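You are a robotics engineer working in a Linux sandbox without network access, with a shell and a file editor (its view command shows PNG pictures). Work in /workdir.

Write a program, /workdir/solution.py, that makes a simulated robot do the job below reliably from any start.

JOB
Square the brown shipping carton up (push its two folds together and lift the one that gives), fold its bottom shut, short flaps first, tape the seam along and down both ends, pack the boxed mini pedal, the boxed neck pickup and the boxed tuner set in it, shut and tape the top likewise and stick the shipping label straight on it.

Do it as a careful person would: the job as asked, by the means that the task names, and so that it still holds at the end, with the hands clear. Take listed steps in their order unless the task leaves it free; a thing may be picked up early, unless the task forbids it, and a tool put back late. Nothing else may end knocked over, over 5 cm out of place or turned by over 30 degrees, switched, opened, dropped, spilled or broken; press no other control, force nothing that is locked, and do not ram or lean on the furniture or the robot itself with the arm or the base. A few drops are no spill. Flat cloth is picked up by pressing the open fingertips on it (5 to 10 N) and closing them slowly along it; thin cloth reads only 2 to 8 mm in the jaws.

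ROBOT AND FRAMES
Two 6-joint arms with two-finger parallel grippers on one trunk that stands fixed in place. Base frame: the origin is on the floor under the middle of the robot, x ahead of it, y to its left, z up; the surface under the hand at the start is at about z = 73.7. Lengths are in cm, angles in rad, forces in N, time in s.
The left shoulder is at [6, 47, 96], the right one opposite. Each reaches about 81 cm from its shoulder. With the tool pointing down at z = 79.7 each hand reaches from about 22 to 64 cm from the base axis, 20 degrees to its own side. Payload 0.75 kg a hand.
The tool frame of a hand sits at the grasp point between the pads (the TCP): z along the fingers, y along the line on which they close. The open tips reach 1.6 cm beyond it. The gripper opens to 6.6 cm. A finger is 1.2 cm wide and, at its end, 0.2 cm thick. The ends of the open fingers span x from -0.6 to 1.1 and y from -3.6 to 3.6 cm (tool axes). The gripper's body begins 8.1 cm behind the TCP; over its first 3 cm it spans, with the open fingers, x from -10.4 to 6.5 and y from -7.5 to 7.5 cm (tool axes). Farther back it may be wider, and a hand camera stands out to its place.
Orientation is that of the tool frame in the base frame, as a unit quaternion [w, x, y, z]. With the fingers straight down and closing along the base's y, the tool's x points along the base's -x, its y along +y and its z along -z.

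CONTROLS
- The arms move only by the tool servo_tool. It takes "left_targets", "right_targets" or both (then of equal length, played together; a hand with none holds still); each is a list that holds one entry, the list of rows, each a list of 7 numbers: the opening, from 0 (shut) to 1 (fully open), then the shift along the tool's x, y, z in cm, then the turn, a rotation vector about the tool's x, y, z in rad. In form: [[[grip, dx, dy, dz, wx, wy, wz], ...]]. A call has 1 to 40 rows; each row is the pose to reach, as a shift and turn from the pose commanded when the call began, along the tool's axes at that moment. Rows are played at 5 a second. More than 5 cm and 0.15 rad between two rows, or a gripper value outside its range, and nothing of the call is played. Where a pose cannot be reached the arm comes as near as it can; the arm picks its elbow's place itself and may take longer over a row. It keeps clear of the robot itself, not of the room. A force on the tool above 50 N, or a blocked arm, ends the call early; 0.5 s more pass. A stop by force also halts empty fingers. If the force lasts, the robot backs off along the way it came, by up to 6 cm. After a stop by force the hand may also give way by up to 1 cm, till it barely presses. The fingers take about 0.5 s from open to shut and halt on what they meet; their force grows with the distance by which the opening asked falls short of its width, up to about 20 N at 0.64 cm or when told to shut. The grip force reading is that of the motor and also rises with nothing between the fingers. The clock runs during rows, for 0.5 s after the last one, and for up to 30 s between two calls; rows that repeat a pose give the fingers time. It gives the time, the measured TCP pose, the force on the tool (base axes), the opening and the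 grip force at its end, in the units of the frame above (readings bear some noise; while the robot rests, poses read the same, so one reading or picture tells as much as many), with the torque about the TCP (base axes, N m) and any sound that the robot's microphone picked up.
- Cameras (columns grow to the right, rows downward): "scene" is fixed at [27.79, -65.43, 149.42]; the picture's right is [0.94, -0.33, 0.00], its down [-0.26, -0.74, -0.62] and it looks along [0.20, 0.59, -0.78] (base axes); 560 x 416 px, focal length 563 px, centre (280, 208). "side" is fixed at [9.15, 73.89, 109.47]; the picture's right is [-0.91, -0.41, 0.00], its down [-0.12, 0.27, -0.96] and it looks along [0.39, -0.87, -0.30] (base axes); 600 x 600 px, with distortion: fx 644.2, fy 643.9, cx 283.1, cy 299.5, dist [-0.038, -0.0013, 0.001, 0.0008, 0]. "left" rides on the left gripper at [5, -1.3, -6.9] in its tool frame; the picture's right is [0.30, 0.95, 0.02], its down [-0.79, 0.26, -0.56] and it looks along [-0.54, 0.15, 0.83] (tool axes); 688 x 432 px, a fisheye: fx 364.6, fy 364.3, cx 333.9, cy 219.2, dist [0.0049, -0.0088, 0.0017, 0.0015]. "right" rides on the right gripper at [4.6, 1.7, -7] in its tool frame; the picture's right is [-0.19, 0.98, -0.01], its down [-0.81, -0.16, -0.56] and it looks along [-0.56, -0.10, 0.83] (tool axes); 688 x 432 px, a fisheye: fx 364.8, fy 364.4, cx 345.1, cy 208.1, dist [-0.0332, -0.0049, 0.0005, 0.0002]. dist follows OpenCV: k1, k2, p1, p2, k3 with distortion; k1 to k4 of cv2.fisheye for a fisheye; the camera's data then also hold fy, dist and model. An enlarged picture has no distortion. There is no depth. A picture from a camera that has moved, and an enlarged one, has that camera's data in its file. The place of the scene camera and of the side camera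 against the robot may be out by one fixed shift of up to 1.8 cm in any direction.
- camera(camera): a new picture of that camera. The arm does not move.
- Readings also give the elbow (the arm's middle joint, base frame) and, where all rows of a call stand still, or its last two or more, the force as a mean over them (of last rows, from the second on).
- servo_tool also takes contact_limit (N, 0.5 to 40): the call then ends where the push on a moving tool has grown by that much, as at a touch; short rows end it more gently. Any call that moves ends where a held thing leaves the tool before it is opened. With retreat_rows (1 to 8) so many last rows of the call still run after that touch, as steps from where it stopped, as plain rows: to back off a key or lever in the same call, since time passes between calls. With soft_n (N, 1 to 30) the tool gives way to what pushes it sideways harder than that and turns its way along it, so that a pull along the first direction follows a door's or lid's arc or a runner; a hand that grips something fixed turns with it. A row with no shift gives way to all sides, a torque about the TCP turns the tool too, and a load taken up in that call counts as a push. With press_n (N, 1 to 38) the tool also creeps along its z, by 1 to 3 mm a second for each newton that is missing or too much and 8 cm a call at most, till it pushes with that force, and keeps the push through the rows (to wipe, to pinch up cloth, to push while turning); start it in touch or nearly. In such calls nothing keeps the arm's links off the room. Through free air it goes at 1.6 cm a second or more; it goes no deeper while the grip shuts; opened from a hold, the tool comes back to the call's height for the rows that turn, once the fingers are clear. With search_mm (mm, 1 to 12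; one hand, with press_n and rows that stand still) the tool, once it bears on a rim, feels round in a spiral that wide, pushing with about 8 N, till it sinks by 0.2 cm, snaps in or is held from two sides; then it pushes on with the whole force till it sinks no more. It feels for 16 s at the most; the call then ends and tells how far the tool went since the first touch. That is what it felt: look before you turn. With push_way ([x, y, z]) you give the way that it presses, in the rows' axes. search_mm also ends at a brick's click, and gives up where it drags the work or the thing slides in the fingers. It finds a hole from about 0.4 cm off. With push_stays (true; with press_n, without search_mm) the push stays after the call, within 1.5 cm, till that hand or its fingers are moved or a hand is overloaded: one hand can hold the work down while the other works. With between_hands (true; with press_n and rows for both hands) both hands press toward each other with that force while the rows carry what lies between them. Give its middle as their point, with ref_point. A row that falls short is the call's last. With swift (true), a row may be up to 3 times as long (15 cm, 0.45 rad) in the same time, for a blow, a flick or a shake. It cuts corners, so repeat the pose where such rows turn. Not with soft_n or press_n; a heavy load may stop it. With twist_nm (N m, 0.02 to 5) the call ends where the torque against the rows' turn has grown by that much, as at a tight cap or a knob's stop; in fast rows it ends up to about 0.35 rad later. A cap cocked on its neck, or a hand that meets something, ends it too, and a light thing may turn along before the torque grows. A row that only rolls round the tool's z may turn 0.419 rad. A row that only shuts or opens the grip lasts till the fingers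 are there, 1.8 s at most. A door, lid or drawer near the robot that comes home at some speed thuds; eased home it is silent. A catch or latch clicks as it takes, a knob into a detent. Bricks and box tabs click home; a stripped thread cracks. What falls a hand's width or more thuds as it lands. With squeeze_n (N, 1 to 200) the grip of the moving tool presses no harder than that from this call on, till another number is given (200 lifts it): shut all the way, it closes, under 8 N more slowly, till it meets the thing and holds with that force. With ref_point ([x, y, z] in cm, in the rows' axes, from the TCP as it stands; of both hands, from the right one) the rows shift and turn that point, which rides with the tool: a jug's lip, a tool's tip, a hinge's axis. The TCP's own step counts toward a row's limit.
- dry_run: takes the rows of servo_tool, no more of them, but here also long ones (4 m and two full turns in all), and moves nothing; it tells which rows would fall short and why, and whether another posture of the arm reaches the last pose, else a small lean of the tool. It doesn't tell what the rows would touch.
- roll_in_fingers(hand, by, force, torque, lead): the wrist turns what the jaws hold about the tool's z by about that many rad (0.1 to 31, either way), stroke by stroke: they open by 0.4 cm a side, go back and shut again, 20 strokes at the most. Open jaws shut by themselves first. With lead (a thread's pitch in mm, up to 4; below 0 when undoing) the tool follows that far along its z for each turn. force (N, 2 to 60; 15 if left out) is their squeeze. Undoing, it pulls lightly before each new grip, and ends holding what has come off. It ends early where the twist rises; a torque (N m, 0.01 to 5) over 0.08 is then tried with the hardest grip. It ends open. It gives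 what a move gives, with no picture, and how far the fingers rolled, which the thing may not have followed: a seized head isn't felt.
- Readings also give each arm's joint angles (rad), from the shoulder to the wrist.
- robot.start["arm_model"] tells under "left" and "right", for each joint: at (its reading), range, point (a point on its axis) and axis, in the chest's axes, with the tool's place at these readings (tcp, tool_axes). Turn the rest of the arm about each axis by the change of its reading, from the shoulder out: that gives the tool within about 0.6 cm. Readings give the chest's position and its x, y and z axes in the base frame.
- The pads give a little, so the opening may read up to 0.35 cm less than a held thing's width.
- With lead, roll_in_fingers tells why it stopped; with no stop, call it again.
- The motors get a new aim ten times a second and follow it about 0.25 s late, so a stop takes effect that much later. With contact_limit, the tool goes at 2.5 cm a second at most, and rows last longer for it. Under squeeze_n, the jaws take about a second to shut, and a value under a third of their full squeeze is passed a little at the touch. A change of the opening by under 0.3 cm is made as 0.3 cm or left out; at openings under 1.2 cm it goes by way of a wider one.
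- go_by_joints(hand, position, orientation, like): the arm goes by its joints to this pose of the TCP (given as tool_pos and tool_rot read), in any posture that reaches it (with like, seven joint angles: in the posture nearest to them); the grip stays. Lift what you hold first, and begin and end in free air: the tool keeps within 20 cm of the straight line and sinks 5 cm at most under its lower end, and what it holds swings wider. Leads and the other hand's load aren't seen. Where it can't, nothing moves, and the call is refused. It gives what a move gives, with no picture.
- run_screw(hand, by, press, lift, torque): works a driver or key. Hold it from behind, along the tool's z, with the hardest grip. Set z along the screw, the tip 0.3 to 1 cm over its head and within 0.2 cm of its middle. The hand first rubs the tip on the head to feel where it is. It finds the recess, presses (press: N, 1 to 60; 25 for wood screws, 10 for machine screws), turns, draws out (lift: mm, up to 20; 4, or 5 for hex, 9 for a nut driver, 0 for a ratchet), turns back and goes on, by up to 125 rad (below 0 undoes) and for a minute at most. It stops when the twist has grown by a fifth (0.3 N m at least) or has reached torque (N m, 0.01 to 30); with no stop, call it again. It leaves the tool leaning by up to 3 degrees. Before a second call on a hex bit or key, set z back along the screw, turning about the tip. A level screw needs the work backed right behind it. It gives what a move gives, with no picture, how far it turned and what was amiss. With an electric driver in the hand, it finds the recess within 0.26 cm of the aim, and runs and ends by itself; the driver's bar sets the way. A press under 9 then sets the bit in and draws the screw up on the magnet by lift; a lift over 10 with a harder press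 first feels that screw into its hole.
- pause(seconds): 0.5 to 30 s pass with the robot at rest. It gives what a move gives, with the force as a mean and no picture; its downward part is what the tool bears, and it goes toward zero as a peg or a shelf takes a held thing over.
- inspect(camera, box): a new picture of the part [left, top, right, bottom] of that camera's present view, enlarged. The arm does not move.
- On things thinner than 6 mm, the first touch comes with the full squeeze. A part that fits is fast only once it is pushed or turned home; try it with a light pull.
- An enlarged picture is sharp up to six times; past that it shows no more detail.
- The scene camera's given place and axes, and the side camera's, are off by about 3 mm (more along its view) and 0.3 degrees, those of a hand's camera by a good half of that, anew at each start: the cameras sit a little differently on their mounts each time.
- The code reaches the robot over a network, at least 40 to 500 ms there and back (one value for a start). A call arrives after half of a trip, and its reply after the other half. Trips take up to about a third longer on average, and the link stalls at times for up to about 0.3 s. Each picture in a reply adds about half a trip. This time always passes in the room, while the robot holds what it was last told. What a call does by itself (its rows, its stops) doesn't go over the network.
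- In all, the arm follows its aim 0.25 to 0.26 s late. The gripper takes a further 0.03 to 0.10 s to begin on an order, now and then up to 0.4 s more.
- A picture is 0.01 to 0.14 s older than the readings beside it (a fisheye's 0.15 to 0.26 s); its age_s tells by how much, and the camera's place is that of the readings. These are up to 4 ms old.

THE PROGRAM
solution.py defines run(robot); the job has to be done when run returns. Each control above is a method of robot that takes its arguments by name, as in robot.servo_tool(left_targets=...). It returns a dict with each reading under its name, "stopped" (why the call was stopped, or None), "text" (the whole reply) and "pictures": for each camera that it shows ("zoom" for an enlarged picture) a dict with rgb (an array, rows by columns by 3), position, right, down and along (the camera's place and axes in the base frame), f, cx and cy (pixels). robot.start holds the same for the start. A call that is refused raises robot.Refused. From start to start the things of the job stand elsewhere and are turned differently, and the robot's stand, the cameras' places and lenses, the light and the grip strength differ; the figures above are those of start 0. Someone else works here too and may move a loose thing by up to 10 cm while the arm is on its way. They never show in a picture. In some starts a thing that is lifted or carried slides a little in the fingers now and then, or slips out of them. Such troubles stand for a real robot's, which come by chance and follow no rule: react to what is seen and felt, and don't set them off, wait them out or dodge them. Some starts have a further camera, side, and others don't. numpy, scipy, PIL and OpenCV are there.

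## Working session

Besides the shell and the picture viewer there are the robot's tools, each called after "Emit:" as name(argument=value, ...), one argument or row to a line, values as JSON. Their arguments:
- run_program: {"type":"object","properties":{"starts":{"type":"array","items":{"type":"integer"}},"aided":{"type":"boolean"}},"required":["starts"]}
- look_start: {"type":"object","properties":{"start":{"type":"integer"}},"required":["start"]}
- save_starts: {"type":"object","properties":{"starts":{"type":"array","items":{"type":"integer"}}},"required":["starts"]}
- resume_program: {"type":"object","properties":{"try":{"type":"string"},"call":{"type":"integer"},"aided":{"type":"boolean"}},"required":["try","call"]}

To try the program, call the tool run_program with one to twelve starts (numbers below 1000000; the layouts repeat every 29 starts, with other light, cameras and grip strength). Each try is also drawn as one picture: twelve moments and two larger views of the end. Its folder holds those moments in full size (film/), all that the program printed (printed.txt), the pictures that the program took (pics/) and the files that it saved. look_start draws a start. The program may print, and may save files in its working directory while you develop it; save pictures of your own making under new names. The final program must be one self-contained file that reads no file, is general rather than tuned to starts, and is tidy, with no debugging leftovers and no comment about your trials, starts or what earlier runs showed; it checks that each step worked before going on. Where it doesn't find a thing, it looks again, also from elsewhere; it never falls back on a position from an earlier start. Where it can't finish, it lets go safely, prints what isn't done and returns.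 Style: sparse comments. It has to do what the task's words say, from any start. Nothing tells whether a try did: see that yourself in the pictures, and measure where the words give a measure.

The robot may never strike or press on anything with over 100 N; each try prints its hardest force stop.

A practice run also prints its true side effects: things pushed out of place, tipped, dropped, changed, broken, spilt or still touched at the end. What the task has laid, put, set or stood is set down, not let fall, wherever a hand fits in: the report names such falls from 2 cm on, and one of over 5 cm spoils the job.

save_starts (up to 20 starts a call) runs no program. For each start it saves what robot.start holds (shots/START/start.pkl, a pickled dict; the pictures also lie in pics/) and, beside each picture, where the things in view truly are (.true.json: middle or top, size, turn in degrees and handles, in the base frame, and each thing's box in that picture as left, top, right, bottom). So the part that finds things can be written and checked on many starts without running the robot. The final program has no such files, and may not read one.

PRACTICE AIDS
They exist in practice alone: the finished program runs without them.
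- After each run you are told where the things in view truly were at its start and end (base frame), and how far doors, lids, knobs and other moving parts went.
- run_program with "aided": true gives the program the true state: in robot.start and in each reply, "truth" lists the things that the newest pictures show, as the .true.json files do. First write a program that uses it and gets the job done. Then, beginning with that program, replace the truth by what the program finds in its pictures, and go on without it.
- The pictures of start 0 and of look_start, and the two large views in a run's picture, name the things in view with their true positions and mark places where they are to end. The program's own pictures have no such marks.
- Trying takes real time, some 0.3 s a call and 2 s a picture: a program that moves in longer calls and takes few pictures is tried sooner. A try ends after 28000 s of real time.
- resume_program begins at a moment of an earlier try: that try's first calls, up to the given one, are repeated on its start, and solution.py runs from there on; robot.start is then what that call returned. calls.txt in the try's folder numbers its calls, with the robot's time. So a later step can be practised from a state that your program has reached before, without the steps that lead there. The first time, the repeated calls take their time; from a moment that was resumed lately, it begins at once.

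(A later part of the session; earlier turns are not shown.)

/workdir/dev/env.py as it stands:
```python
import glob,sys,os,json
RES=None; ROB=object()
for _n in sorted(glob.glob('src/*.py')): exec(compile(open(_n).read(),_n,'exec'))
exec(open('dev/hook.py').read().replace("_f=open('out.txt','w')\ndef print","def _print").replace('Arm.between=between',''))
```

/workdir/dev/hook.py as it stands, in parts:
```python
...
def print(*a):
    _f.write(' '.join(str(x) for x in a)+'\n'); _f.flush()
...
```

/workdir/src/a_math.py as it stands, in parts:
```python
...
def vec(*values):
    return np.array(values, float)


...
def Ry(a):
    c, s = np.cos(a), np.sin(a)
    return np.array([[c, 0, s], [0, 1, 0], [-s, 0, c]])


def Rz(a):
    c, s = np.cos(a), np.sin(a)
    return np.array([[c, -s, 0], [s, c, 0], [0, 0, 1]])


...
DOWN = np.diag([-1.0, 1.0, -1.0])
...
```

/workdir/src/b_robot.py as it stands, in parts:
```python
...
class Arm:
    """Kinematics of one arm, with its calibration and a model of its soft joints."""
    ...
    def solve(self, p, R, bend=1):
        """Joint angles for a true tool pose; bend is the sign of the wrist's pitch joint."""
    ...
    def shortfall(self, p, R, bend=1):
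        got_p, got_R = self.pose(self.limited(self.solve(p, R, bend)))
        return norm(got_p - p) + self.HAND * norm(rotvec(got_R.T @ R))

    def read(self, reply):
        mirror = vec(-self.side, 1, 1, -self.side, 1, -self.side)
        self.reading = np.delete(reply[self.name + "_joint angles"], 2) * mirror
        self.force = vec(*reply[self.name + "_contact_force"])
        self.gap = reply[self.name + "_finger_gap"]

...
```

View /workdir/m.png

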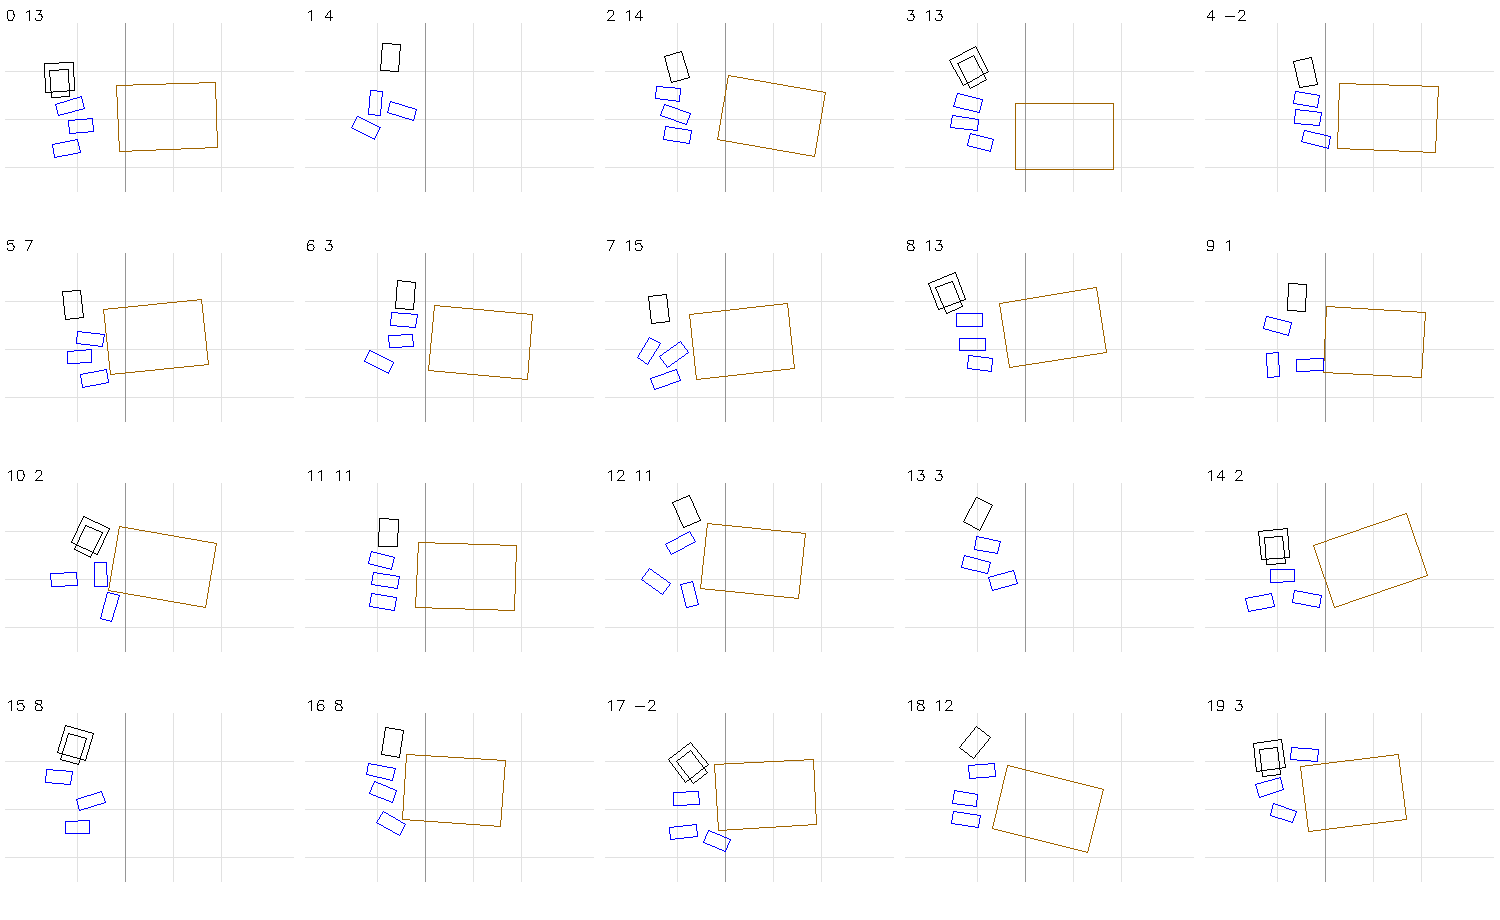

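```bash
cd /workdir && for n in 004 005 006 007 008 009 010 011 012 013 014 015; do d=$(ls -d runs/${n}_* | head -1); echo "=== $d"; cat $d/out.txt $d/printed.txt 2>/dev/null | cut -c1-130 | head -14; done | head -170
```

```text
=== runs/004_start0
[ 0.01 -0.   -0.01] [-0.  0.  0.] [-0. -0.  0.  0. -0.  0.]
[ 0.   -0.02  0.01] [ 0.  0. -0.] [ 0.  0. -0. -0.  0.  0.]
every row is in reach
right hand would fall short: row 1, 2 (row 1: the arm is stretched; short by 1.1 cm and 0.0 rad; no clear posture reaches the last
a t=4.2 left p=[33.18 20.03 91.73] err=[ 0.18  0.03 -0.27] rerr=[ 0.7  0.2 -0.2] F=[8.2, -7.8, -0.2] M=[0.14, 0.24, 0.01] gap=6.6 
a t=6.2 left p=[33.2  19.98 91.69] err=[ 0.2  -0.02 -0.31] rerr=[ 0.5  0.1 -0. ] F=[6.5, -5.7, -1.7] M=[-0.06, 0.06, -0.01] gap=0.
a t=9.8 left p=[33.18 19.99 91.62] err=[ 0.18 -0.01 -0.38] rerr=[0.6 0.  0.6] F=[7.2, -7.1, -1.0] M=[0.05, 0.17, 0.03] gap=0.0 gf=
over t=14.0 right p=[ 30.18 -47.39  80.25] err=[0.18 0.61 0.25] rerr=[ 1.  -0.5 -0.1] F=[2.6, 0.0, 4.9] M=[-0.03, 0.25, 0.05] gap=
z78.0 t=15.2 right p=[ 30.23 -47.43  78.15] err=[0.23 0.57 0.15] rerr=[ 1.  -0.5 -0.2] F=[2.3, -1.2, 5.0] M=[0.0, 0.3, 0.04] gap=0
z77.0 t=16.4 right p=[ 30.18 -47.46  77.17] err=[0.18 0.54 0.17] rerr=[ 1.  -0.5 -0.1] F=[1.8, -0.2, 4.5] M=[-0.03, 0.22, 0.07] ga
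z76.0 t=17.7 right p=[ 30.19 -47.44  76.18] err=[0.19 0.56 0.18] rerr=[ 1.  -0.3 -0.2] F=[2.3, 0.5, 4.6] M=[0.0, 0.33, 0.08] gap=0
z75.5 t=18.9 right p=[ 30.18 -47.46  75.63] err=[0.18 0.54 0.13] rerr=[ 1.  -0.2 -0.5] F=[0.2, -1.5, 4.0] M=[0.0, 0.12, 0.09] gap=
z75.0 t=20.1 right p=[ 30.13 -47.47  75.31] err=[0.13 0.53 0.31] rerr=[ 1.  -0.2 -0.3] F=[-3.0, -0.6, 17.8] M=[-0.06, 0.28, 0.08] 
z74.5 t=21.4 right p=[ 30.15 -47.49  75.29] err=[0.15 0.51 0.79] rerr=[ 1.  -0.5 -0.3] F=[-11.6, -1.2, 47.4] M=[-0.07, 0.49, 0.06]
=== runs/005_start1
  ! ['right hand out of reach, approached as far as the arm can: row 6 (row 6: joint 5 at its end (1 is at the shoulder); short by
{'name': 'red tape gun', 'centre': [46.2, -52.5, 76.6], 'size': [30.7, 12.5, 5.8], 'yaw': -4.0, 'tilt': 0, 'foot_top_z': [73.7, 79
at t=13.4 right p=[ 39.71 -51.92  76.72] err=[0.04 1.16 0.22] rerr=[ 0.8 -0.6 -0.2] F=[0.2, -0.6, 5.3] M=[-0.02, 0.21, 0.06] gap=6
grip t=15.7 right p=[ 39.77 -52.02  76.65] err=[0.1  1.06 0.15] rerr=[ 0.9 -1.  -1.2] F=[2.4, -1.2, 5.1] M=[0.05, 0.29, -0.05] gap
{'name': 'red tape gun', 'centre': [46.2, -50.7, 76.7], 'size': [30.7, 12.5, 5.8], 'yaw': -4.0, 'tilt': 0, 'foot_top_z': [73.7, 79
lift t=18.3 right p=[ 38.74 -51.95  81.59] err=[-0.93  1.13 -1.01] rerr=[ 1.3  1.1 -1.1] F=[1.6, -1.5, -11.3] M=[-0.15, -0.14, -0.
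{'name': 'red tape gun', 'centre': [44.9, -49.6, 79.9], 'size': [30.7, 12.5, 5.8], 'yaw': 5.0, 'tilt': 14, 'foot_top_z': [73.1, 86
{'name': 'red tape gun', 'centre': [44.9, -49.6, 79.9], 'size': [30.7, 12.5, 5.8], 'yaw': 5.0, 'tilt': 14, 'foot_top_z': [73.1, 86
{'name': 'red tape gun', 'centre': [44.9, -49.6, 79.9], 'size': [30.7, 12.5, 5.8], 'yaw': 5.0, 'tilt': 14, 'foot_top_z': [73.2, 86
=== runs/006_start0
above t=7.7 left p=[39.89  5.43 77.43] err=[-0.15  0.08  0.25] rerr=[ 0.4 -0.  -0.1] F=[-6.9, 6.0, 5.0] M=[0.03, 0.19, -0.2] gap=5
above t=7.7 right p=[ 42.18 -40.05  79.35] err=[0.53 0.52 1.8 ] rerr=[ 1.8 -1.1 -1.6] F=[-10.4, -1.7, 38.1] M=[-0.19, 1.23, 0.25] 
  STOP stopped in row 9 (left hand): the force on the tool changed by as much as was asked; the commanded p
touch t=10.1 left p=[39.89  5.44 76.03] err=[-0.15  0.09 -0.  ] rerr=[ 0.2  0.3 -0.1] F=[-0.9, 1.7, 1.8] M=[0.04, 0.01, 0.12] gap=
  STOP stopped in row 4 (right hand): the force on the tool changed by as much as was asked; the commanded 
touch t=11.5 right p=[ 42.34 -39.94  79.36] err=[0.69 0.63 1.81] rerr=[ 2.  -1.5 -2.2] F=[3.2, 0.6, 1.6] M=[-0.16, -0.1, 0.03] gap
1.3482485001815547 4.308773741395839
in t=13.5 left p=[40.01  4.65 76.4 ] err=[-0.07  0.3   0.27] rerr=[0.3 0.2 0.2] F=[-8.1, 8.0, 3.3] M=[-0.08, -0.24, 0.17] gap=5.9 
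in t=13.5 right p=[ 41.75 -39.07  80.8 ] err=[0.14 0.3  1.14] rerr=[ 1.7 -0.  -1.8] F=[-0.9, -0.3, -7.4] M=[-0.03, -0.25, -0.13] g
 carton [40.6, -9.1, 73.9] -88.0 0 bbf=0 btf=0 bw=178 fbf=0 ftf=0 lbf=0 ltf=0 lw=2 rbf=0 rtf=0 rw=2
squeeze t=14.7 left p=[40.13  4.03 76.36] err=[0.03 0.38 0.23] rerr=[0.2 0.2 0.1] F=[-8.0, 8.2, 4.7] M=[-0.08, -0.2, 0.22] gap=5.9
squeeze t=14.7 right p=[ 41.56 -38.08  80.89] err=[-0.01  0.29  1.23] rerr=[ 1.7  0.3 -1.6] F=[0.3, -0.2, -5.9] M=[0.09, 0.28, 0.1
 carton [40.6, -9.1, 73.9] -88.0 0 bbf=0 btf=0 bw=178 fbf=0 ftf=0 lbf=0 ltf=0 lw=2 rbf=0 rtf=0 rw=2
lift t=15.9 left p=[40.17  3.99 76.37] err=[0.07 0.34 0.24] rerr=[0.2 0.2 0.1] F=[-9.0, 7.1, 4.2] M=[-0.06, -0.21, 0.24] gap=5.9 g
=== runs/007_start16
above t=7.7 left p=[49.31 10.85 77.89] err=[-0.13 -0.1   0.31] rerr=[-0.   0.3 -0.5] F=[-6.2, 3.9, 5.2] M=[0.1, 0.24, -0.24] gap=5
above t=7.7 right p=[ 46.38 -34.56  78.34] err=[0.14 0.32 0.39] rerr=[ 0.7 -0.3  0.2] F=[1.6, 1.0, 4.1] M=[-0.05, 0.27, 0.18] gap=
  STOP stopped in row 4 (left hand): the force on the tool changed by as much as was asked; the commanded p
touch t=9.1 left p=[49.26 10.66 77.6 ] err=[-0.18 -0.29  0.02] rerr=[-0.1  0.8  0.2] F=[-3.0, 0.4, -0.7] M=[-0.03, -0.18, 0.24] ga
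  STOP stopped in row 4 (right hand): the force on the tool changed by as much as was asked; the commanded 
touch t=10.5 right p=[ 46.36 -34.61  78.09] err=[0.12 0.27 0.14] rerr=[ 0.5 -0.3  0.1] F=[-2.1, -0.5, -1.6] M=[-0.02, -0.27, -0.16
2.5182485001815422 2.6387737413958376
in t=12.0 left p=[49.36  9.91 78.1 ] err=[-0.01 -0.05  0.4 ] rerr=[-0.5  0.4  0.4] F=[-12.2, 6.4, 2.7] M=[-0.1, -0.2, 0.21] gap=5.
in t=12.0 right p=[ 46.18 -33.43  78.25] err=[-0.14  0.25 -0.14] rerr=[ 0.3  0.4 -0.1] F=[-2.6, -0.9, -3.4] M=[-0.01, -0.27, -0.08
 carton [48.5, -3.5, 74.3] -94.0 0 bbf=0 btf=0 bw=178 fbf=0 lbf=0 ltf=0 lw=2 rbf=0 rtf=0 rw=2
squeeze t=13.2 left p=[49.29  9.13 78.13] err=[-0.03 -0.13  0.43] rerr=[-0.5  0.4  0.4] F=[-11.4, 7.1, 3.2] M=[-0.1, -0.2, 0.24] g
squeeze t=13.2 right p=[ 46.31 -32.54  78.5 ] err=[-0.08  0.14  0.11] rerr=[ 0.5  0.2 -0.1] F=[-3.8, -1.8, -2.0] M=[0.0, -0.21, -0
 carton [48.5, -3.5, 74.3] -94.0 0 bbf=0 btf=0 bw=178 fbf=0 lbf=0 ltf=0 lw=2 rbf=0 rtf=0 rw=2
lift t=14.4 left p=[49.29  9.13 78.13] err=[-0.03 -0.13  0.43] rerr=[-0.5  0.4  0.3] F=[-12.0, 6.8, 4.2] M=[-0.11, -0.2, 0.19] gap
=== runs/008_start16
above t=7.9 left p=[49.31 10.84 77.87] err=[-0.13 -0.11  0.29] rerr=[ 0.1  0.2 -0.1] F=[-8.3, 5.1, 5.7] M=[0.1, 0.26, -0.25] gap=5
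above t=7.9 right p=[ 46.37 -34.56  78.3 ] err=[0.13 0.32 0.35] rerr=[ 1. -0. -0.] F=[0.9, 0.9, 4.1] M=[0.0, 0.28, 0.13] gap=5.9 g
touch t=11.6 left p=[49.29 10.46 77.47] err=[-0.15 -0.49  0.  ] rerr=[-0.5  0.2  0.3] F=[-9.2, 4.1, 7.9] M=[0.13, 0.43, -0.14] gap
touch t=15.2 right p=[ 46.38 -34.63  75.92] err=[0.14 0.25 0.  ] rerr=[ 1.   0.  -0.1] F=[-2.9, -2.1, 13.2] M=[-0.13, 0.61, 0.25] 
2.3882485001815468 0.46877374139583594
in t=16.6 left p=[49.36 10.1  77.11] err=[-0.01  0.14 -0.46] rerr=[-0.1  0.3  0.2] F=[-11.3, 6.1, 3.9] M=[-0.07, 0.1, 0.0] gap=5.9
in t=16.6 right p=[ 46.38 -34.68  75.9 ] err=[ 0.06 -1.   -0.32] rerr=[ 0.7  0.2 -0.9] F=[-7.2, -6.6, 10.1] M=[-0.01, 0.52, 0.17] 
 carton [48.5, -3.5, 74.3] -94.0 0 bbf=0 btf=0 bw=178 fbf=0 ftf=0 lbf=0 ltf=0 lw=2 rbf=0 rtf=0 rw=2
squeeze t=17.8 left p=[49.44  9.48 77.1 ] err=[ 0.12  0.22 -0.47] rerr=[0.1 0.1 0.2] F=[-9.7, 6.7, 3.7] M=[-0.07, -0.06, 0.12] gap
squeeze t=17.8 right p=[ 46.7  -33.78  75.92] err=[ 0.31 -1.1  -0.3 ] rerr=[ 0.6  0.  -0.7] F=[-7.0, -8.5, 10.4] M=[-0.13, 0.42, 0
 carton [48.5, -3.5, 74.3] -94.0 0 bbf=0 btf=0 bw=178 fbf=0 ftf=0 lbf=0 ltf=0 lw=2 rbf=0 rtf=0 rw=2
lift t=19.8 left p=[49.44  9.48 77.1 ] err=[ 0.12  0.22 -0.47] rerr=[0.1 0.1 0.2] F=[-12.1, 7.1, 3.4] M=[-0.08, -0.04, 0.11] gap=5
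lift t=19.8 right p=[ 45.82 -32.16  77.96] err=[-0.6   0.13 -1.49] rerr=[ 0.4  1.6 -0.1] F=[1.3, 0.6, -8.0] M=[0.02, -0.3, -0.19] 
 carton [48.4, -2.6, 74.3] -94.0 0 bbf=0 btf=0 bw=178 fbf=0 ftf=0 lbf=0 ltf=0 lw=2 rbf=0 rtf=0 rw=2
=== runs/009_start2
above t=7.6 left p=[45.13  2.84 77.95] err=[ 0.09 -0.25  0.51] rerr=[-0.1 -0.1 -0.1] F=[2.9, -1.3, 3.9] gap=5.9 gf=0.1
above t=7.6 right p=[ 37.45 -41.63  77.89] err=[0.35 0.31 0.34] rerr=[ 0.7 -0.7 -0.1] F=[1.9, 0.4, 4.0] gap=5.9 gf=0.0
touch left [0.51 0.47 0.42 0.43 0.42 0.39 0.47 0.57 0.86] [ 3.9  4.6  4.   3.5  4.3  4.2  3.9  5.9 10.2]
touch t=13.8 left p=[45.13  2.89 75.9 ] err=[ 0.09 -0.2   0.86] rerr=[-0.2 -0.2  0.2] F=[-2.7, 3.3, 10.2] gap=5.83 gf=0.0
touch right [0.32 0.32 0.27 0.29 0.27 0.25 0.33 0.32 0.58] [ 3.9  4.2  4.   4.   4.4  4.6  5.   5.  17.7]
touch t=20.1 right p=[ 37.35 -41.56  75.73] err=[0.25 0.38 0.58] rerr=[ 0.9 -0.5 -0.2] F=[-6.0, -0.8, 17.7] gap=5.83 gf=0.0
0.9599534149805891 0.6787737413958439
in t=21.7 left p=[44.95  2.25 76.23] err=[0.08 0.15 0.03] rerr=[0.  0.2 0.3] F=[-12.0, 10.5, 3.2] gap=5.9 gf=0.0
in t=21.7 right p=[ 36.95 -40.56  75.85] err=[-0.36  0.2  -0.48] rerr=[ 0.8  1.  -0.7] F=[-0.8, -1.1, -5.2] gap=5.9 gf=0.1
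 carton [42.6, -10.4, 73.9] -101.0 0 bbf=0 btf=0 bw=178 fbf=0 ftf=0 lbf=0 ltf=0 lw=2 rbf=0 rtf=0 rw=2
squeeze t=22.9 left p=[45.17  1.9  76.37] err=[0.42 0.49 0.17] rerr=[0.1 0.  0.9] F=[-13.6, 13.9, 4.9] gap=5.87 gf=0.1
squeeze t=22.9 right p=[ 36.96 -39.9   75.94] err=[-0.53 -0.13 -0.39] rerr=[ 0.9  1.4 -1.5] F=[-3.7, -4.0, -2.1] gap=5.87 gf=0.0
 carton [42.8, -9.9, 73.9] -101.0 0 bbf=0 btf=0 bw=178 fbf=0 ftf=0 lbf=0 ltf=0 lw=2 rbf=0 rtf=0 rw=2
lift t=24.6 left p=[45.22  1.93 76.38] err=[0.47 0.52 0.18] rerr=[0.2 0.1 0.9] F=[-12.4, 14.2, 5.0] gap=5.87 gf=0.0
=== runs/010_start2
touch left [0.56 0.36 0.35 0.33 0.47 0.76] [3.8 2.7 3.3 3.3 7.3 9.4]
touch right [0.33 0.42 0.39 0.34 0.35 0.62] [ 4.3  4.1  4.5  4.4  4.8 18.2]
VARIANT 0.15 0.1 0 0.2 0.45762915478650257 0.3178933855432575
0 t=16.7 left p=[44.66  1.8  75.74] err=[-0.17  0.06 -0.01] rerr=[ 0.1 -0.1  0.2] F=[-14.6, 14.5, 2.8] gap=3.3 gf=0.0
0 t=16.7 right p=[ 36.92 -40.05  75.65] err=[-0.51  0.15 -0.5 ] rerr=[ 0.9  0.8 -0.4] F=[-4.3, -1.4, -3.7] gap=3.3 gf=0.0
 carton [42.7, -10.5, 73.9] -101.0 0 bbf=0 btf=0 bw=178 fbf=0 ftf=0 lbf=0 ltf=0 lw=2 rbf=-0 rtf=-0 rw=2
1 t=17.9 left p=[45.17  1.7  75.66] err=[ 0.46  0.65 -0.09] rerr=[ 0.3 -0.1  0.7] F=[-14.1, 18.4, 4.1] gap=3.3 gf=0.1
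1 t=17.9 right p=[ 37.07 -39.44  75.81] err=[-0.54 -0.22 -0.34] rerr=[ 0.8  0.9 -1.2] F=[-5.6, -4.5, -2.9] gap=3.3 gf=0.1
 carton [42.7, -10.0, 74.0] -101.0 0 bbf=0 btf=0 bw=178 fbf=0 ftf=0 lbf=0 ltf=0 lw=2 rbf=-0 rtf=-0 rw=2
2 t=19.3 left p=[46.05  1.93 75.66] err=[ 1.46  1.57 -0.09] rerr=[ 0.9 -0.1  1.6] F=[-14.7, 21.5, 4.2] gap=3.3 gf=0.1
2 t=19.3 right p=[ 37.55 -39.04  76.06] err=[-0.23 -0.8  -0.09] rerr=[ 0.7  0.6 -2.6] F=[-9.0, -9.5, 2.0] gap=3.3 gf=0.0
 carton [42.9, -9.6, 74.0] -100.0 0 bbf=0 btf=0 bw=178 fbf=0 ftf=0 lbf=0 ltf=0 lw=2 rbf=-0 rtf=-0 rw=2
3 t=20.4 left p=[46.56  1.97 75.66] err=[ 2.1   2.3  -0.09] rerr=[ 1.3 -0.2  1.5] F=[-15.3, 26.1, 5.8] gap=3.32 gf=1.1
3 t=20.4 right p=[ 37.77 -38.83  76.1 ] err=[-0.18 -1.58 -0.05] rerr=[ 0.5  0.6 -3.8] F=[-10.1, -12.7, 4.2] gap=3.3 gf=0.1
=== runs/011_start3
touch left [0.48 0.53 0.51 0.56 0.5  0.56 0.85 1.14] [ 3.6  4.2  4.2  4.5  4.8  5.1 11.2 17.7]
touch right [0.1  0.17 0.15 0.12 0.25 0.52] [ 4.5  4.4  3.8  4.9  6.3 19.3]
VARIANT 0.35 0.35 0 0.5 0.5427423439174675 0.5227423439174714
sq 2.0 [32.6, -7.1, 74.5] [-15.4, 27.9, 18.4] [1.6, -4.1, -7.0] [-0.23 -0.22 -0.36]
lift 2.0 [33.0, -7.1, 75.1] [-15.8, 26.8, 17.8] [-0.6, -3.6, -7.4] [-0.39  0.04 -0.47]
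2 5.4 [32.9, -7.1, 74.8] [-4.9, 19.7, 19.7] [-2.7, -10.2, -5.5] [-0.26 -0.91 -0.48]
=== runs/012_start3
['stopped', 'text', 'clock', 'left_tool_pos', 'left_tool_rot', 'left_contact_force', 'left_mean force', 'left_moment', 'left_finge
15 t=30.2 right p=[ 33.59 -36.46  81.06] err=[ 0.18 -0.06  0.02] rerr=[-0.4  0.1 -0.6] F=[0.6, -10.6, -3.9] gap=3.28 gf=0.0
 carton [33.2, -7.1, 74.5] -88.0 0 bbf=0 btf=0 bw=162.9 fbf=0 ftf=0 lbf=0 ltf=0 lw=17.1 rbf=-0 rtf=-0 rw=17.1
25 t=31.6 right p=[ 33.65 -35.53  83.61] err=[ 0.25 -0.02 -0.03] rerr=[-0.6 -0.1 -0.7] F=[-0.5, -10.4, -2.1] gap=3.28 gf=0.0
 carton [33.2, -7.1, 74.5] -87.0 0 bbf=0 btf=0 bw=153.4 fbf=0 ftf=0 lbf=0 ltf=0 lw=26.6 rbf=-0 rtf=-0 rw=26.6
35 t=33.0 right p=[ 33.65 -34.09  86.15] err=[0.28 0.05 0.13] rerr=[-0.3 -0.2 -0.7] F=[-0.9, -9.0, -1.6] gap=3.28 gf=0.0
 carton [33.2, -7.2, 74.5] -87.0 0 bbf=0 btf=0 bw=143.1 fbf=0 ftf=0 lbf=0 ltf=0 lw=36.9 rbf=-0 rtf=-0 rw=36.9
45 t=34.4 right p=[ 33.68 -32.25  88.31] err=[0.34 0.11 0.2 ] rerr=[-0.3 -0.3 -0.7] F=[0.5, -8.0, 0.4] gap=3.28 gf=0.6
 carton [33.3, -7.2, 74.5] -87.0 0 bbf=0 btf=0 bw=133 fbf=0 ftf=0 lbf=0 ltf=0 lw=47 rbf=-0 rtf=-0 rw=47
60 t=36.2 right p=[ 33.59 -28.72  90.98] err=[0.31 0.29 0.44] rerr=[ 0.1 -0.2 -0.5] F=[-1.3, -6.9, 3.3] gap=3.28 gf=0.0
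 carton [33.3, -7.2, 74.5] -87.0 0 bbf=0 btf=0 bw=117 fbf=0 ftf=0 lbf=0 ltf=0 lw=63.1 rbf=-0 rtf=-0 rw=63
 carton [33.7, -7.8, 75.8] -88.0 6 bbf=0 btf=0 bw=107.9 fbf=0 ftf=0 lbf=0 ltf=0 lw=72.1 rbf=-0 rtf=-0 rw=72.1
75 t=40.8 right p=[ 33.56 -24.36  92.56] err=[0.35 0.71 1.07] rerr=[ 0.8 -1.7  0.3] F=[-3.7, -3.5, 8.1] gap=3.32 gf=1.1
 carton [33.7, -7.9, 75.8] -88.0 6 bbf=0 btf=0 bw=92.1 fbf=0 ftf=0 lbf=0 ltf=0 lw=87.9 rbf=-0 rtf=-0 rw=87.9
=== runs/013_start3
58 carton [33.3, -7.3, 74.5] -87.0 0 bbf=0 bw=118.9 fbf=0 ftf=0 lbf=0 ltf=0 lw=61.1 rbf=-0 rtf=-0 rw=61.1
 t=32.9 right p=[ 33.6  -29.19  90.75] err=[0.31 0.3  0.48] rerr=[ 0.3 -0.5 -0.6] F=[0.2, -6.3, 1.9] gap=3.28 gf=0.0
 t=32.9 left p=[33.3   5.94 76.15] err=[ 0.    0.   -0.01] rerr=[ 0.  -0.2 -0.1] F=[-4.8, 18.9, 17.9] gap=3.08 gf=0.0
== mark  25
45 carton [33.3, -7.2, 74.5] -87.0 0 bbf=0 bw=131.4 fbf=0 ftf=0 lbf=0 ltf=0 lw=48.6 rbf=-0 rtf=-0 rw=48.6
35 carton [33.3, -7.2, 74.5] -87.0 0 bbf=0 bw=141.5 fbf=0 ftf=0 lbf=0 ltf=0 lw=38.5 rbf=-0 rtf=-0 rw=38.5
25 carton [33.3, -7.1, 74.5] -87.0 0 bbf=0 bw=152.2 fbf=0 ftf=0 lbf=0 ltf=0 lw=27.8 rbf=-0 rtf=-0 rw=27.8
15 carton [33.4, -7.1, 74.5] -87.0 0 bbf=0 bw=161.8 fbf=0 ftf=0 lbf=0 ltf=0 lw=18.2 rbf=-0 rtf=-0 rw=18.2
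8 carton [33.4, -7.0, 74.5] -87.0 0 bbf=0 bw=168.8 fbf=0 ftf=0 lbf=0 ltf=0 lw=11.3 rbf=-0 rtf=-0 rw=11.2
55 carton [33.4, -7.1, 74.5] -87.0 0 bbf=0 bw=125.3 fbf=0 ftf=0 lbf=0 ltf=0 lw=54.7 rbf=-0 rtf=-0 rw=54.7
45 carton [33.4, -7.1, 74.5] -87.0 0 bbf=0 bw=132.5 fbf=0 ftf=0 lbf=0 ltf=0 lw=47.5 rbf=-0 rtf=-0 rw=47.5
35 carton [33.4, -7.1, 74.5] -87.0 0 bbf=0 bw=143.4 fbf=0 ftf=0 lbf=0 ltf=0 lw=36.6 rbf=-0 rtf=-0 rw=36.6
25 carton [33.4, -7.0, 74.5] -87.0 0 bbf=0 bw=153.2 fbf=0 ftf=0 lbf=0 ltf=0 lw=26.8 rbf=-0 rtf=-0 rw=26.8
15 carton [33.4, -7.0, 74.5] -87.0 0 bbf=0 bw=162.7 fbf=0 ftf=0 lbf=0 ltf=0 lw=17.3 rbf=-0 rtf=-0 rw=17.3
=== runs/014_start3
[ 0.66 12.15  0.53] [ -1.11 -20.56  15.38] 35.96922800491096
a carton [33.2, -8.2, 77.0] -84.0 12 bbf=0 bw=95 fbf=0.1 ftf=0 lbf=0 ltf=0 lw=85 rbf=-0 rtf=-0 rw=85
 t=35.8 left p=[32.91  4.89 80.81] err=[ 0.22  0.58 -2.01] rerr=[ 1.5 -1.2  0.1] F=[6.2, 11.7, -5.2] gap=3.04 gf=0.4
 t=35.8 right p=[ 34.59 -27.1   91.75] err=[0.21 0.87 2.26] rerr=[ 2.  -0.1 -0.4] F=[-13.5, -11.7, 30.3] gap=3.48 gf=3.2
b carton [31.9, -11.9, 89.6] -86.0 15 bbf=0 btf=0 bw=127.3 fbf=-0.3 ftf=0.4 lbf=0 ltf=0 lw=52.7 rbf=-0 rtf=-0 rw=52.7
 t=38.3 left p=[31.59  1.57 88.76] err=[-1.2  -0.82 -1.39] rerr=[ 0.5 -0.8 -1.3] F=[5.5, 1.6, -7.3] gap=3.04 gf=0.3
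 t=38.3 right p=[ 34.72 -25.63  90.95] err=[0.44 0.35 0.8 ] rerr=[-0.1 -1.3  0.1] F=[0.5, -8.0, 4.0] gap=3.28 gf=0.1
== mark  28
c carton [33.7, -12.2, 90.3] -88.0 18 bbf=0 btf=0 bw=130.8 fbf=-0.3 ftf=0.4 lbf=0 ltf=0 lw=49.2 rbf=-0 rtf=-0 rw=49.2
 t=40.3 left p=[33.75  1.33 88.76] err=[ 0.8   1.94 -3.39] rerr=[ 3.  -0.6  1.7] F=[-7.9, 32.1, -10.4] gap=3.0 gf=0.1
 t=40.3 right p=[ 35.91 -25.94  92.38] err=[ 1.74 -1.96  0.23] rerr=[-0.2 -0.5 -3.9] F=[1.3, -27.9, 0.2] gap=3.28 gf=0.1
== mark  29
  STOP stopped in row 3 (right hand): the arm was blocked (hand on something outside); the commanded pose i
d carton [35.5, -12.3, 91.0] -91.0 19 bbf=0 btf=0 bw=131 fbf=-0.3 ftf=0.4 lbf=0 ltf=0 lw=49 rbf=-0 rtf=-0 rw=49
=== runs/015_start2
touch left [0.28 0.18 0.4  0.37 0.37 0.66 0.94] [ 3.6  3.1  2.8  4.1  5.3  8.5 13.4]
touch right [0.29 0.36 0.47] [ 4.6  3.8 13.3]
{'left': np.float64(0.14098190573209024), 'right': np.float64(0.8616344865017282)}
sq carton [42.9, -9.7, 73.9] -101.0 0 bbf=0 btf=0 bw=178 fbf=0 ftf=0 lbf=0 ltf=0 lw=2 rbf=0 rtf=0 rw=2
 t=13.3 left p=[45.75  2.06 75.76] err=[1.02 0.88 0.1 ] rerr=[0.2 0.  0.7] F=[-13.2, 18.1, 3.5] gap=3.3 gf=0.1
 t=13.3 right p=[ 37.53 -38.37  77.08] err=[-0.52 -0.22 -0.41] rerr=[ 0.6  1.1 -0.9] F=[-0.6, -6.2, -6.8] gap=3.34 gf=1.7
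lift carton [43.0, -9.5, 74.5] -101.0 3 bbf=0 btf=0 bw=178 fbf=0 ftf=0 lbf=0 ltf=0 lw=2 rbf=0 rtf=0 rw=2
 t=15.1 left p=[46.04  2.19 75.78] err=[1.36 1.31 0.12] rerr=[ 0.5 -0.1  1. ] F=[-13.8, 18.3, 4.5] gap=3.3 gf=0.0
 t=15.1 right p=[ 37.74 -38.    79.21] err=[-0.45 -0.63 -0.78] rerr=[ 0.4  1.2 -1.7] F=[-0.8, -6.1, -8.1] gap=3.37 gf=2.3
== mark  12
20 carton [42.9, -9.4, 75.4] -101.0 7 bbf=0 btf=0 bw=178 fbf=0 ftf=0 lbf=0 ltf=0 lw=2 rbf=0 rtf=0 rw=2
 t=16.5 left p=[46.12  2.27 75.74] err=[1.36 0.9  0.08] rerr=[ 0.2 -0.3  0.9] F=[14.8, -10.9, 3.7] gap=3.3 gf=0.5
 t=16.5 right p=[ 37.63 -37.62  82.24] err=[-0.51  0.   -0.68] rerr=[ 0.7  1.2 -0.7] F=[-2.4, -0.9, -6.5] gap=3.32 gf=1.1
35 carton [43.1, -10.0, 76.5] -102.0 12 bbf=0 btf=0 bw=178 fbf=0 ftf=0 lbf=0 ltf=0 lw=2 rbf=0 rtf=0 rw=2
```

```bash
cd /workdir && cat > dev/k8.py <<'E'
exec(open('dev/env.py').read())
r=Arm('right'); HG=np.array([[0,0,-1.],[1,0,0],[0,-1,0]]).T
def path(C,yaw,top,l0,l1,t=.3):
    A=Rz(yaw); P=[(13.6,z,-.05) for z in np.linspace(-6,1.2,4)]+[(x,1.25,np.interp(x,[l1,l0],[1.0,0])) for x in np.linspace(12,-12,25)]+[(-13.6,z,1.0) for z in np.linspace(0,-6.5,5)]+[(-13.6,-6.5,l) for l in (.9,.8,.7)]
    o=[]
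    for x,z,l in P:
        G=A@Ry(-l)@HG; p=vec(*C,74+top)+A@vec(x,0,z)+G@vec(-19.1,3.25,-1); R=G@Ry(-t)@DOWN
        o.append((p,R))
    return o
for top in(18.95,10.8):
  for yaw in(.5,.3,0,-.3,-.6,-.9,-1.2):
    s=''
    for C in((34,-8),(38,-8),(42,-8),(38,-2),(42,-14)):
        best=None
        for l0,l1 in((12,0),(12,-10),(-2,-12)):
          for b in(1,-1):
            P=path(C,yaw,top,l0,l1); Q=np.array([r.solve(p,R,b) for p,R in P])
            sf=max(r.shortfall(p,R,b) for p,R in P); j=np.abs(np.diff(Q,axis=0)).max()
            sc=np.abs(Q[:,4]).min()-(j>3)-(sf>.1)*2
            if best is None or sc>best[0]: best=(sc,b,l0,l1)
        s+=' | %s %.2f b%d %d,%d'%(C,*best)
    print(top,yaw,s)
E
python3 dev/k8.py
```

```text
18.95 0.5  | (34, -8) -0.96 b1 12,0 | (38, -8) -0.78 b1 12,0 | (42, -8) -0.69 b1 12,-10 | (38, -2) -1.02 b1 12,0 | (42, -14) -0.49 b1 -2,-12
18.95 0.3  | (34, -8) -1.63 b1 12,0 | (38, -8) -1.41 b1 12,0 | (42, -8) -1.21 b1 12,0 | (38, -2) -1.45 b1 12,0 | (42, -14) -0.94 b1 12,0
18.95 0  | (34, -8) -0.77 b1 12,-10 | (38, -8) -0.60 b-1 12,0 | (42, -8) -2.60 b1 12,0 | (38, -2) -2.60 b1 12,0 | (42, -14) -2.67 b1 12,0
18.95 -0.3  | (34, -8) -0.86 b1 12,0 | (38, -8) -0.81 b1 12,0 | (42, -8) -0.77 b1 12,0 | (38, -2) -0.89 b1 12,0 | (42, -14) -0.69 b-1 12,0
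18.95 -0.6  | (34, -8) -0.91 b1 -2,-12 | (38, -8) -0.93 b1 -2,-12 | (42, -8) -0.93 b1 -2,-12 | (38, -2) -0.90 b1 -2,-12 | (42, -14) -0.92 b-1 12,0
18.95 -0.9  | (34, -8) -0.92 b1 12,0 | (38, -8) -0.94 b1 12,0 | (42, -8) -0.93 b1 12,-10 | (38, -2) -2.93 b1 12,0 | (42, -14) -0.94 b1 12,-10
18.95 -1.2  | (34, -8) -1.68 b1 12,0 | (38, -8) -1.77 b1 12,0 | (42, -8) -1.84 b1 12,0 | (38, -2) -1.62 b1 12,0 | (42, -14) -0.95 b1 12,0
10.8 0.5  | (34, -8) -0.85 b1 12,0 | (38, -8) -0.75 b1 12,0 | (42, -8) -0.70 b1 12,-10 | (38, -2) -0.89 b1 12,0 | (42, -14) -0.58 b1 12,-10
10.8 0.3  | (34, -8) 0.80 b1 12,0 | (38, -8) -1.10 b1 12,0 | (42, -8) -1.00 b1 12,0 | (38, -2) -1.15 b1 12,0 | (42, -14) -0.84 b1 12,0
10.8 0  | (34, -8) -0.56 b1 -2,-12 | (38, -8) -2.31 b1 12,0 | (42, -8) -0.43 b-1 -2,-12 | (38, -2) -0.41 b-1 12,0 | (42, -14) -2.22 b1 12,0
10.8 -0.3  | (34, -8) -2.60 b1 12,0 | (38, -8) -0.70 b1 -2,-12 | (42, -8) -0.67 b1 -2,-12 | (38, -2) -0.66 b1 12,0 | (42, -14) -2.45 b1 12,0
10.8 -0.6  | (34, -8) -0.74 b1 12,0 | (38, -8) -0.75 b1 12,-10 | (42, -8) -0.74 b-1 12,0 | (38, -2) -0.80 b-1 12,0 | (42, -14) -0.66 b-1 12,0
10.8 -0.9  | (34, -8) -0.76 b1 12,0 | (38, -8) -0.78 b-1 12,-10 | (42, -8) -0.80 b1 12,0 | (38, -2) -2.80 b1 12,0 | (42, -14) -0.76 b-1 12,0
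10.8 -1.2  | (34, -8) -1.61 b1 12,0 | (38, -8) -1.67 b1 12,0 | (42, -8) -1.72 b1 12,0 | (38, -2) -1.57 b1 12,0 | (42, -14) -2.75 b1 12,0
```

```bash
cd /workdir && sed -i '/^for top in/,$d' dev/k8.py && cat >> dev/k8.py <<'E'
if __name__=='__main__':
  for C,yaw,top in(((36,-8),0,18.95),((36,-8),-.3,18.95),((38,-8),0,10.8),((36,-8),.3,18.95)):
    P=path(C,yaw,top,12,-10); print(C,yaw,top)
    for i in(0,4,10,16,22,28,33,36):
        p,R=P[i]; print(i,np.degrees(r.solve(p,R,1)).round(),np.degrees(r.solve(p,R,-1))[3:].round(),(p-20*R[:,2]).round())
E
python3 dev/k8.py
```

```text
(36, -8) 0 18.95
0 [23. 37. 62. 75. 66. 91.] [-105.  -66.  -89.] [ 54. -26. 112.]
4 [25. 29. 61. 71. 66. 98.] [-109.  -66.  -82.] [ 51. -26. 119.]
10 [33.  6. 95. 78. 51. 72.] [-102.  -51. -108.] [ 38. -26. 119.]
16 [ 47. -11. 119.  91.  33.  47.] [ -89.  -33. -133.] [ 26. -26. 117.]
22 [ 69. -20. 135. 148.  15. -19.] [-32. -15. 161.] [ 14. -26. 114.]
28 [  94.  -20.  142. -139.   28.  -93.] [ 41. -28.  87.] [  5. -26. 110.]
33 [  98.   -6.  148. -149.   47.  -77.] [ 31. -47. 103.] [  3. -26. 103.]
36 [  82.  -16.  144. -172.   26.  -48.] [  8. -26. 132.] [  9. -26. 108.]
(36, -8) -0.3 18.95
0 [21. 22. 87. 83. 50. 82.] [-97. -50. -98.] [ 48. -31. 112.]
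4 [24. 14. 84. 74. 49. 94.] [-106.  -49.  -86.] [ 45. -30. 119.]
10 [ 38.  -2. 105.  80.  29.  75.] [-100.  -29. -105.] [ 33. -26. 119.]
16 [ 59. -11. 119. 126.   6.  20.] [ -54.   -6. -160.] [ 21. -22. 117.]
22 [  83.   -9.  124. -119.   25. -102.] [ 61. -25.  78.] [ 10. -19. 114.]
28 [ 100.   -0.  122. -111.   44. -112.] [ 69. -44.  68.] [  1. -16. 110.]
33 [ 102.   11.  126. -120.   53.  -96.] [ 60. -53.  84.] [ -1. -16. 103.]
36 [  93.    0.  128. -123.   37.  -84.] [ 57. -37.  96.] [  5. -17. 108.]
(38, -8) 0 10.8
0 [23. 46. 62. 79. 65. 81.] [-101.  -65.  -99.] [ 56. -26. 104.]
4 [24. 35. 66. 76. 64. 85.] [-104.  -64.  -95.] [ 53. -26. 111.]
10 [ 31.  14. 101.  89.  51.  55.] [ -91.  -51. -125.] [ 40. -26. 111.]
16 [ 44.  -1. 125. 111.  39.  20.] [ -69.  -39. -160.] [ 28. -26. 109.]
22 [ 64.  -8. 142. 158.  35. -32.] [-22. -35. 148.] [ 16. -26. 106.]
28 [  88.   -5.  149. -162.   46.  -69.] [ 18. -46. 111.] [  7. -26. 102.]
33 [  92.   14.  151. -162.   67.  -63.] [ 18. -67. 117.] [  5. -26.  95.]
36 [ 77.   2. 149. 178.  48. -40.] [ -2. -48. 140.] [ 11. -26. 100.]
(36, -8) 0.3 18.95
0 [ 27.  61.  18.  71.  85. 107.] [-109.  -85.  -73.] [ 59. -20. 112.]
4 [ 28.  53.  18.  70.  86. 111.] [-110.  -86.  -69.] [ 56. -21. 119.]
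10 [31. 16. 81. 75. 70. 71.] [-105.  -70. -109.] [ 44. -25. 119.]
16 [ 36.  -5. 113.  83.  59.  45.] [ -97.  -59. -135.] [ 32. -28. 117.]
22 [ 47. -24. 138.  97.  47.  20.] [ -83.  -47. -160.] [ 20. -32. 114.]
28 [ 66. -37. 153. 119.  30.  -5.] [-61. -30. 175.] [ 11. -35. 110.]
33 [ 72. -23. 164. 150.  45. -40.] [-30. -45. 140.] [ 10. -35. 103.]
36 [ 56. -25. 152. 113.  43.   8.] [ -67.  -43. -172.] [ 15. -33. 108.]
```

```bash
cd /workdir && sed -n '/^def stand/,$p' dev/lib1.py | cut -c1-240; sed -n '/^def run/,$p' runs/026_start2/solution.py | cut -c1-220; ls runs/034_start2; cat runs/026_start2/out.txt | cut -c1-260 | head -20; cat runs/020_start2/out.txt | tail -13 | cut -c1-200
```

```text
def stand(b):
    T=b.T; f=V(*T['brown shipping carton']['centre']); k=V(*T['back wall']['centre']); l=V(*T['left wall']['centre']); r=V(*T['right wall']['centre'])
    return (f+k)/2,np.arctan2(*(r-l)[1::-1])

def ef(b):
    return ' '.join(f"{h[0]} e={(b.mp(h)-b.p[h]).round(1)} F={np.round(b.last[h+'_contact_force'])}" for h in('left','right'))
HG=np.array([[0,0,-1.],[1,0,0],[0,-1,0]]).T
def cf(b,z=73.7+18.95):
    C,a=stand(b); C[2]=z; return C,Rz(a)
def roller(b,*p,n=1,step=1.5,lean=None):
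    for i in range(n):
        C,A=cf(b); c,G=gunpose(b); r=c+G@V(14.1,-5,0)
        D=np.eye(3) if lean is None else A@Ry(-lean)@HG@G.T
        b.go(right=(C+A@V(*p)+D@(b.p['right']-r),D@b.R['right']),step=step,rstep=.06); rep(b,p)
def rep(b,tag):
    C,A=cf(b); c,G=gunpose(b); print(tag,'roller',(A.T@(c+G@V(14.1,-5,0)-C)).round(1),'rot',np.degrees(lg(A.T@G@HG.T)).round(),'C',C[:2].round(1),ef(b))
def gmove(b,d,lean=0,tag='',step=.7,**kw):
    c,G=gunpose(b); r=c+G@V(14.1,-5,0); C,A=cf(b); D=A@Ry(-lean)@A.T; m=b.mp('right')
    b.go(right=(b.p['right']+D@(m-r)-(m-r)+A@V(*d),D@b.R['right']),step=step,rstep=.05,**kw); rep(b,tag)
def rpos(b):
    C,A=cf(b); c,G=gunpose(b); return A.T@(c+G@V(14.1,-5,0)-C)
def run(robot):
    b=B(robot); z0=73.7; tip=V(.25,0,1.6); b.pic0={c:b.cam(c) for c in('scene','side')}
    b.go(right=([42,-45,100],DOWN,.7),free=True); b.cam('right')
    C,a=stand(b); C[2]=z0+18.95; A=Rz(a)
    R=A@Rz(-.5)@Ry(-.6)@DOWN
    b.go(left=(C+A@V(-3,0,10)-R@tip,R,1),free=True)
    b.settle(left=(C+A@V(-3,0,8)-R@tip,R))
    p0=b.p['left']-V(0,0,8)
    for z in(4,2,1,0,-.5):
        b.go(left=(p0+V(0,0,z),),step=1); b.carton(z); print('   ',ef(b))
    b.cam('left'); b.mark()
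    g=b.T['red tape gun']; G=Rz(rad(g['yaw'])); gc=V(*g['centre'][:2],z0)
    b.go(right=[(gc+G@V(-4.5,-1.75,10),G@DOWN,.7),(gc+G@V(-4.5,-1.75,3),G@DOWN,.7)],step=2.5)
    b.settle(right=(gc+G@V(-4.5,-1.75,2.4),G@DOWN))
    b.go(right=(None,None,0),hold=3); gun(b,'grip'); b.mark()
    b.go(right=(b.p['right']+V(0,0,24),),step=2); gun(b,'up')
    H=np.array([[0,0,-1.],[1,0,0],[0,-1,0]]).T
    b.go(right=([48,-38,z0+33],H@DOWN),step=2,rstep=.1); gun(b,'hang')
    b.go(right=(None,),hold=25); gun(b,'wait'); b.mark()
    C,a=stand(b); C[2]=z0+18.95; A=Rz(a); print(C,a)
    def roller(*p,n=1,step=1.5):
        for i in range(n):
            c,G=gunpose(b); b.go(right=(b.p['right']+C+A@V(*p)-c-G@V(14.1,-5,0),),step=step); gun(b,p)
    roller(16,-18,-5); roller(16,0,-5,n=2); b.cam('scene'); b.cam('side'); b.cam('left'); b.mark()
calls.txt
film
film.png
log.pkl
out.txt
pics
printed.txt
solution.py
4 carton [36.0, -15.2, 87.4] 0.0 90 bbf=49.2 fbf=62 ftf=2.6 lbf=88.5 lw=89.3 rbf=87.8
    l e=[-0.1 -0.1 -0.3] F=[-0. -1.  7.] r e=[-0.2  0.3 -0.1] F=[-10.  -1.  -4.]
2 carton [36.1, -15.7, 87.4] 1.0 90 bbf=51.5 fbf=72.4 ftf=4 lbf=89 lw=89.2 rbf=87.8
    l e=[-0.1 -0.1  0.3] F=[-0. -1.  9.] r e=[-0.2  0.3 -0.1] F=[-10.  -1.  -4.]
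1 carton [36.2, -15.9, 87.4] 1.0 90 bbf=58.1 fbf=77.4 ftf=4.7 lbf=89.2 lw=89.2 rbf=87.8
    l e=[-0.1 -0.2  0.6] F=[-0. -1. 11.] r e=[-0.2  0.3 -0.1] F=[-9. -0. -4.]
0 carton [36.2, -16.0, 87.4] 1.0 90 bbf=66.9 fbf=81.5 ftf=4.6 lbf=89.4 lw=89.2 rbf=87.8
    l e=[-0.1 -0.3  1. ] F=[-0. -2. 12.] r e=[-0.2  0.3 -0.1] F=[-9.  0. -4.]
-0.5 carton [36.2, -15.9, 87.4] 1.0 90 bbf=73.3 fbf=84.1 ftf=4.2 lbf=89.5 lw=89.2 rbf=87.8
    l e=[-0.1 -0.4  1.1] F=[ 1. -3. 12.] r e=[-0.2  0.3 -0.1] F=[-10.   0.  -5.]
== mark  118
grip roller [ 62.1  -51.56  76.7 ] gx [ 0.99  0.15 -0.  ] grip at [-4.51 -1.87 -0.63] slip [0. 0. 1.] F [3.8, -0.2, 6.1] gap 2.33
== mark  121
up roller [ 60.46 -50.68  90.57] gx [ 0.87  0.19 -0.45] grip at [-4.68 -1.76 -0.56] slip [11. 24. -5.] F [0.9, -1.0, -11.6] gap 2.2
hang roller [ 43.51 -32.6   85.87] gx [-0.05  0.29 -0.96] grip at [-6.34 -1.28  0.63] slip [15. 17. -2.] F [14.2, -4.2, -9.1] gap 2.2
wait roller [ 43.43 -32.39  85.94] gx [-0.05  0.29 -0.96] grip at [-6.35 -1.23  0.68] slip [13. 17. -1.] F [14.2, -5.0, -8.2] gap 2.2
== mark  124
[36.2  -7.2  92.65] 0.01639197430800528
(16, -18, -5) roller [ 52.39 -25.04  87.73] gx [-0.03  0.28 -0.96] grip at [-6.66 -1.3   0.69] slip [11. 17. -2.] F [-15.6, 1.0, -3.5] gap 2.2
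(16, 0, -5) roller [52.8  -6.92 87.18] gx [ 0.    0.26 -0.96] grip at [-6.78 -0.98  0.74] slip [ 9. 17. -3.] F [-18.0, -5.5, -3.6] gap 2.2
 carton [27.3, -7.2, 87.4] -93.0 90 bbf=0 btf=-1.4 bw=85.3 fbf=1.2 ftf=0.4 lbf=0.2 ltf=0 lw=94.7 rbf=-0.2 rtf=0 rw=94.7
== mark  51
left bottom flap [36.6, 5.3, 96.4] [36.6, 5.3, 92.1]
front bottom flap [27.4, -7.2, 96.8] [27.3, -7.2, 92.5]
left wall [36.6, 5.3, 87.4] [45.1, 5.4, 87.4]
back bottom flap [44.7, -6.6, 96.8] [44.7, -6.6, 92.5]
right bottom flap [35.4, -19.1, 96.4] [35.4, -19.1, 92.1]
back wall [44.7, -6.6, 87.4] [43.9, -18.6, 87.4]
left top flap [36.6, 5.3, 78.4] [36.6, 5.3, 82.7]
front top flap [54.1, -21.7, 74.0] [50.0, -20.3, 73.9]
right wall [35.5, -19.1, 87.4] [26.9, -19.2, 87.4]
right top flap [35.4, -19.1, 78.4] [35.4, -19.1, 82.7]
back top flap [44.8, -6.6, 78.0] [44.7, -6.6, 82.3]
```

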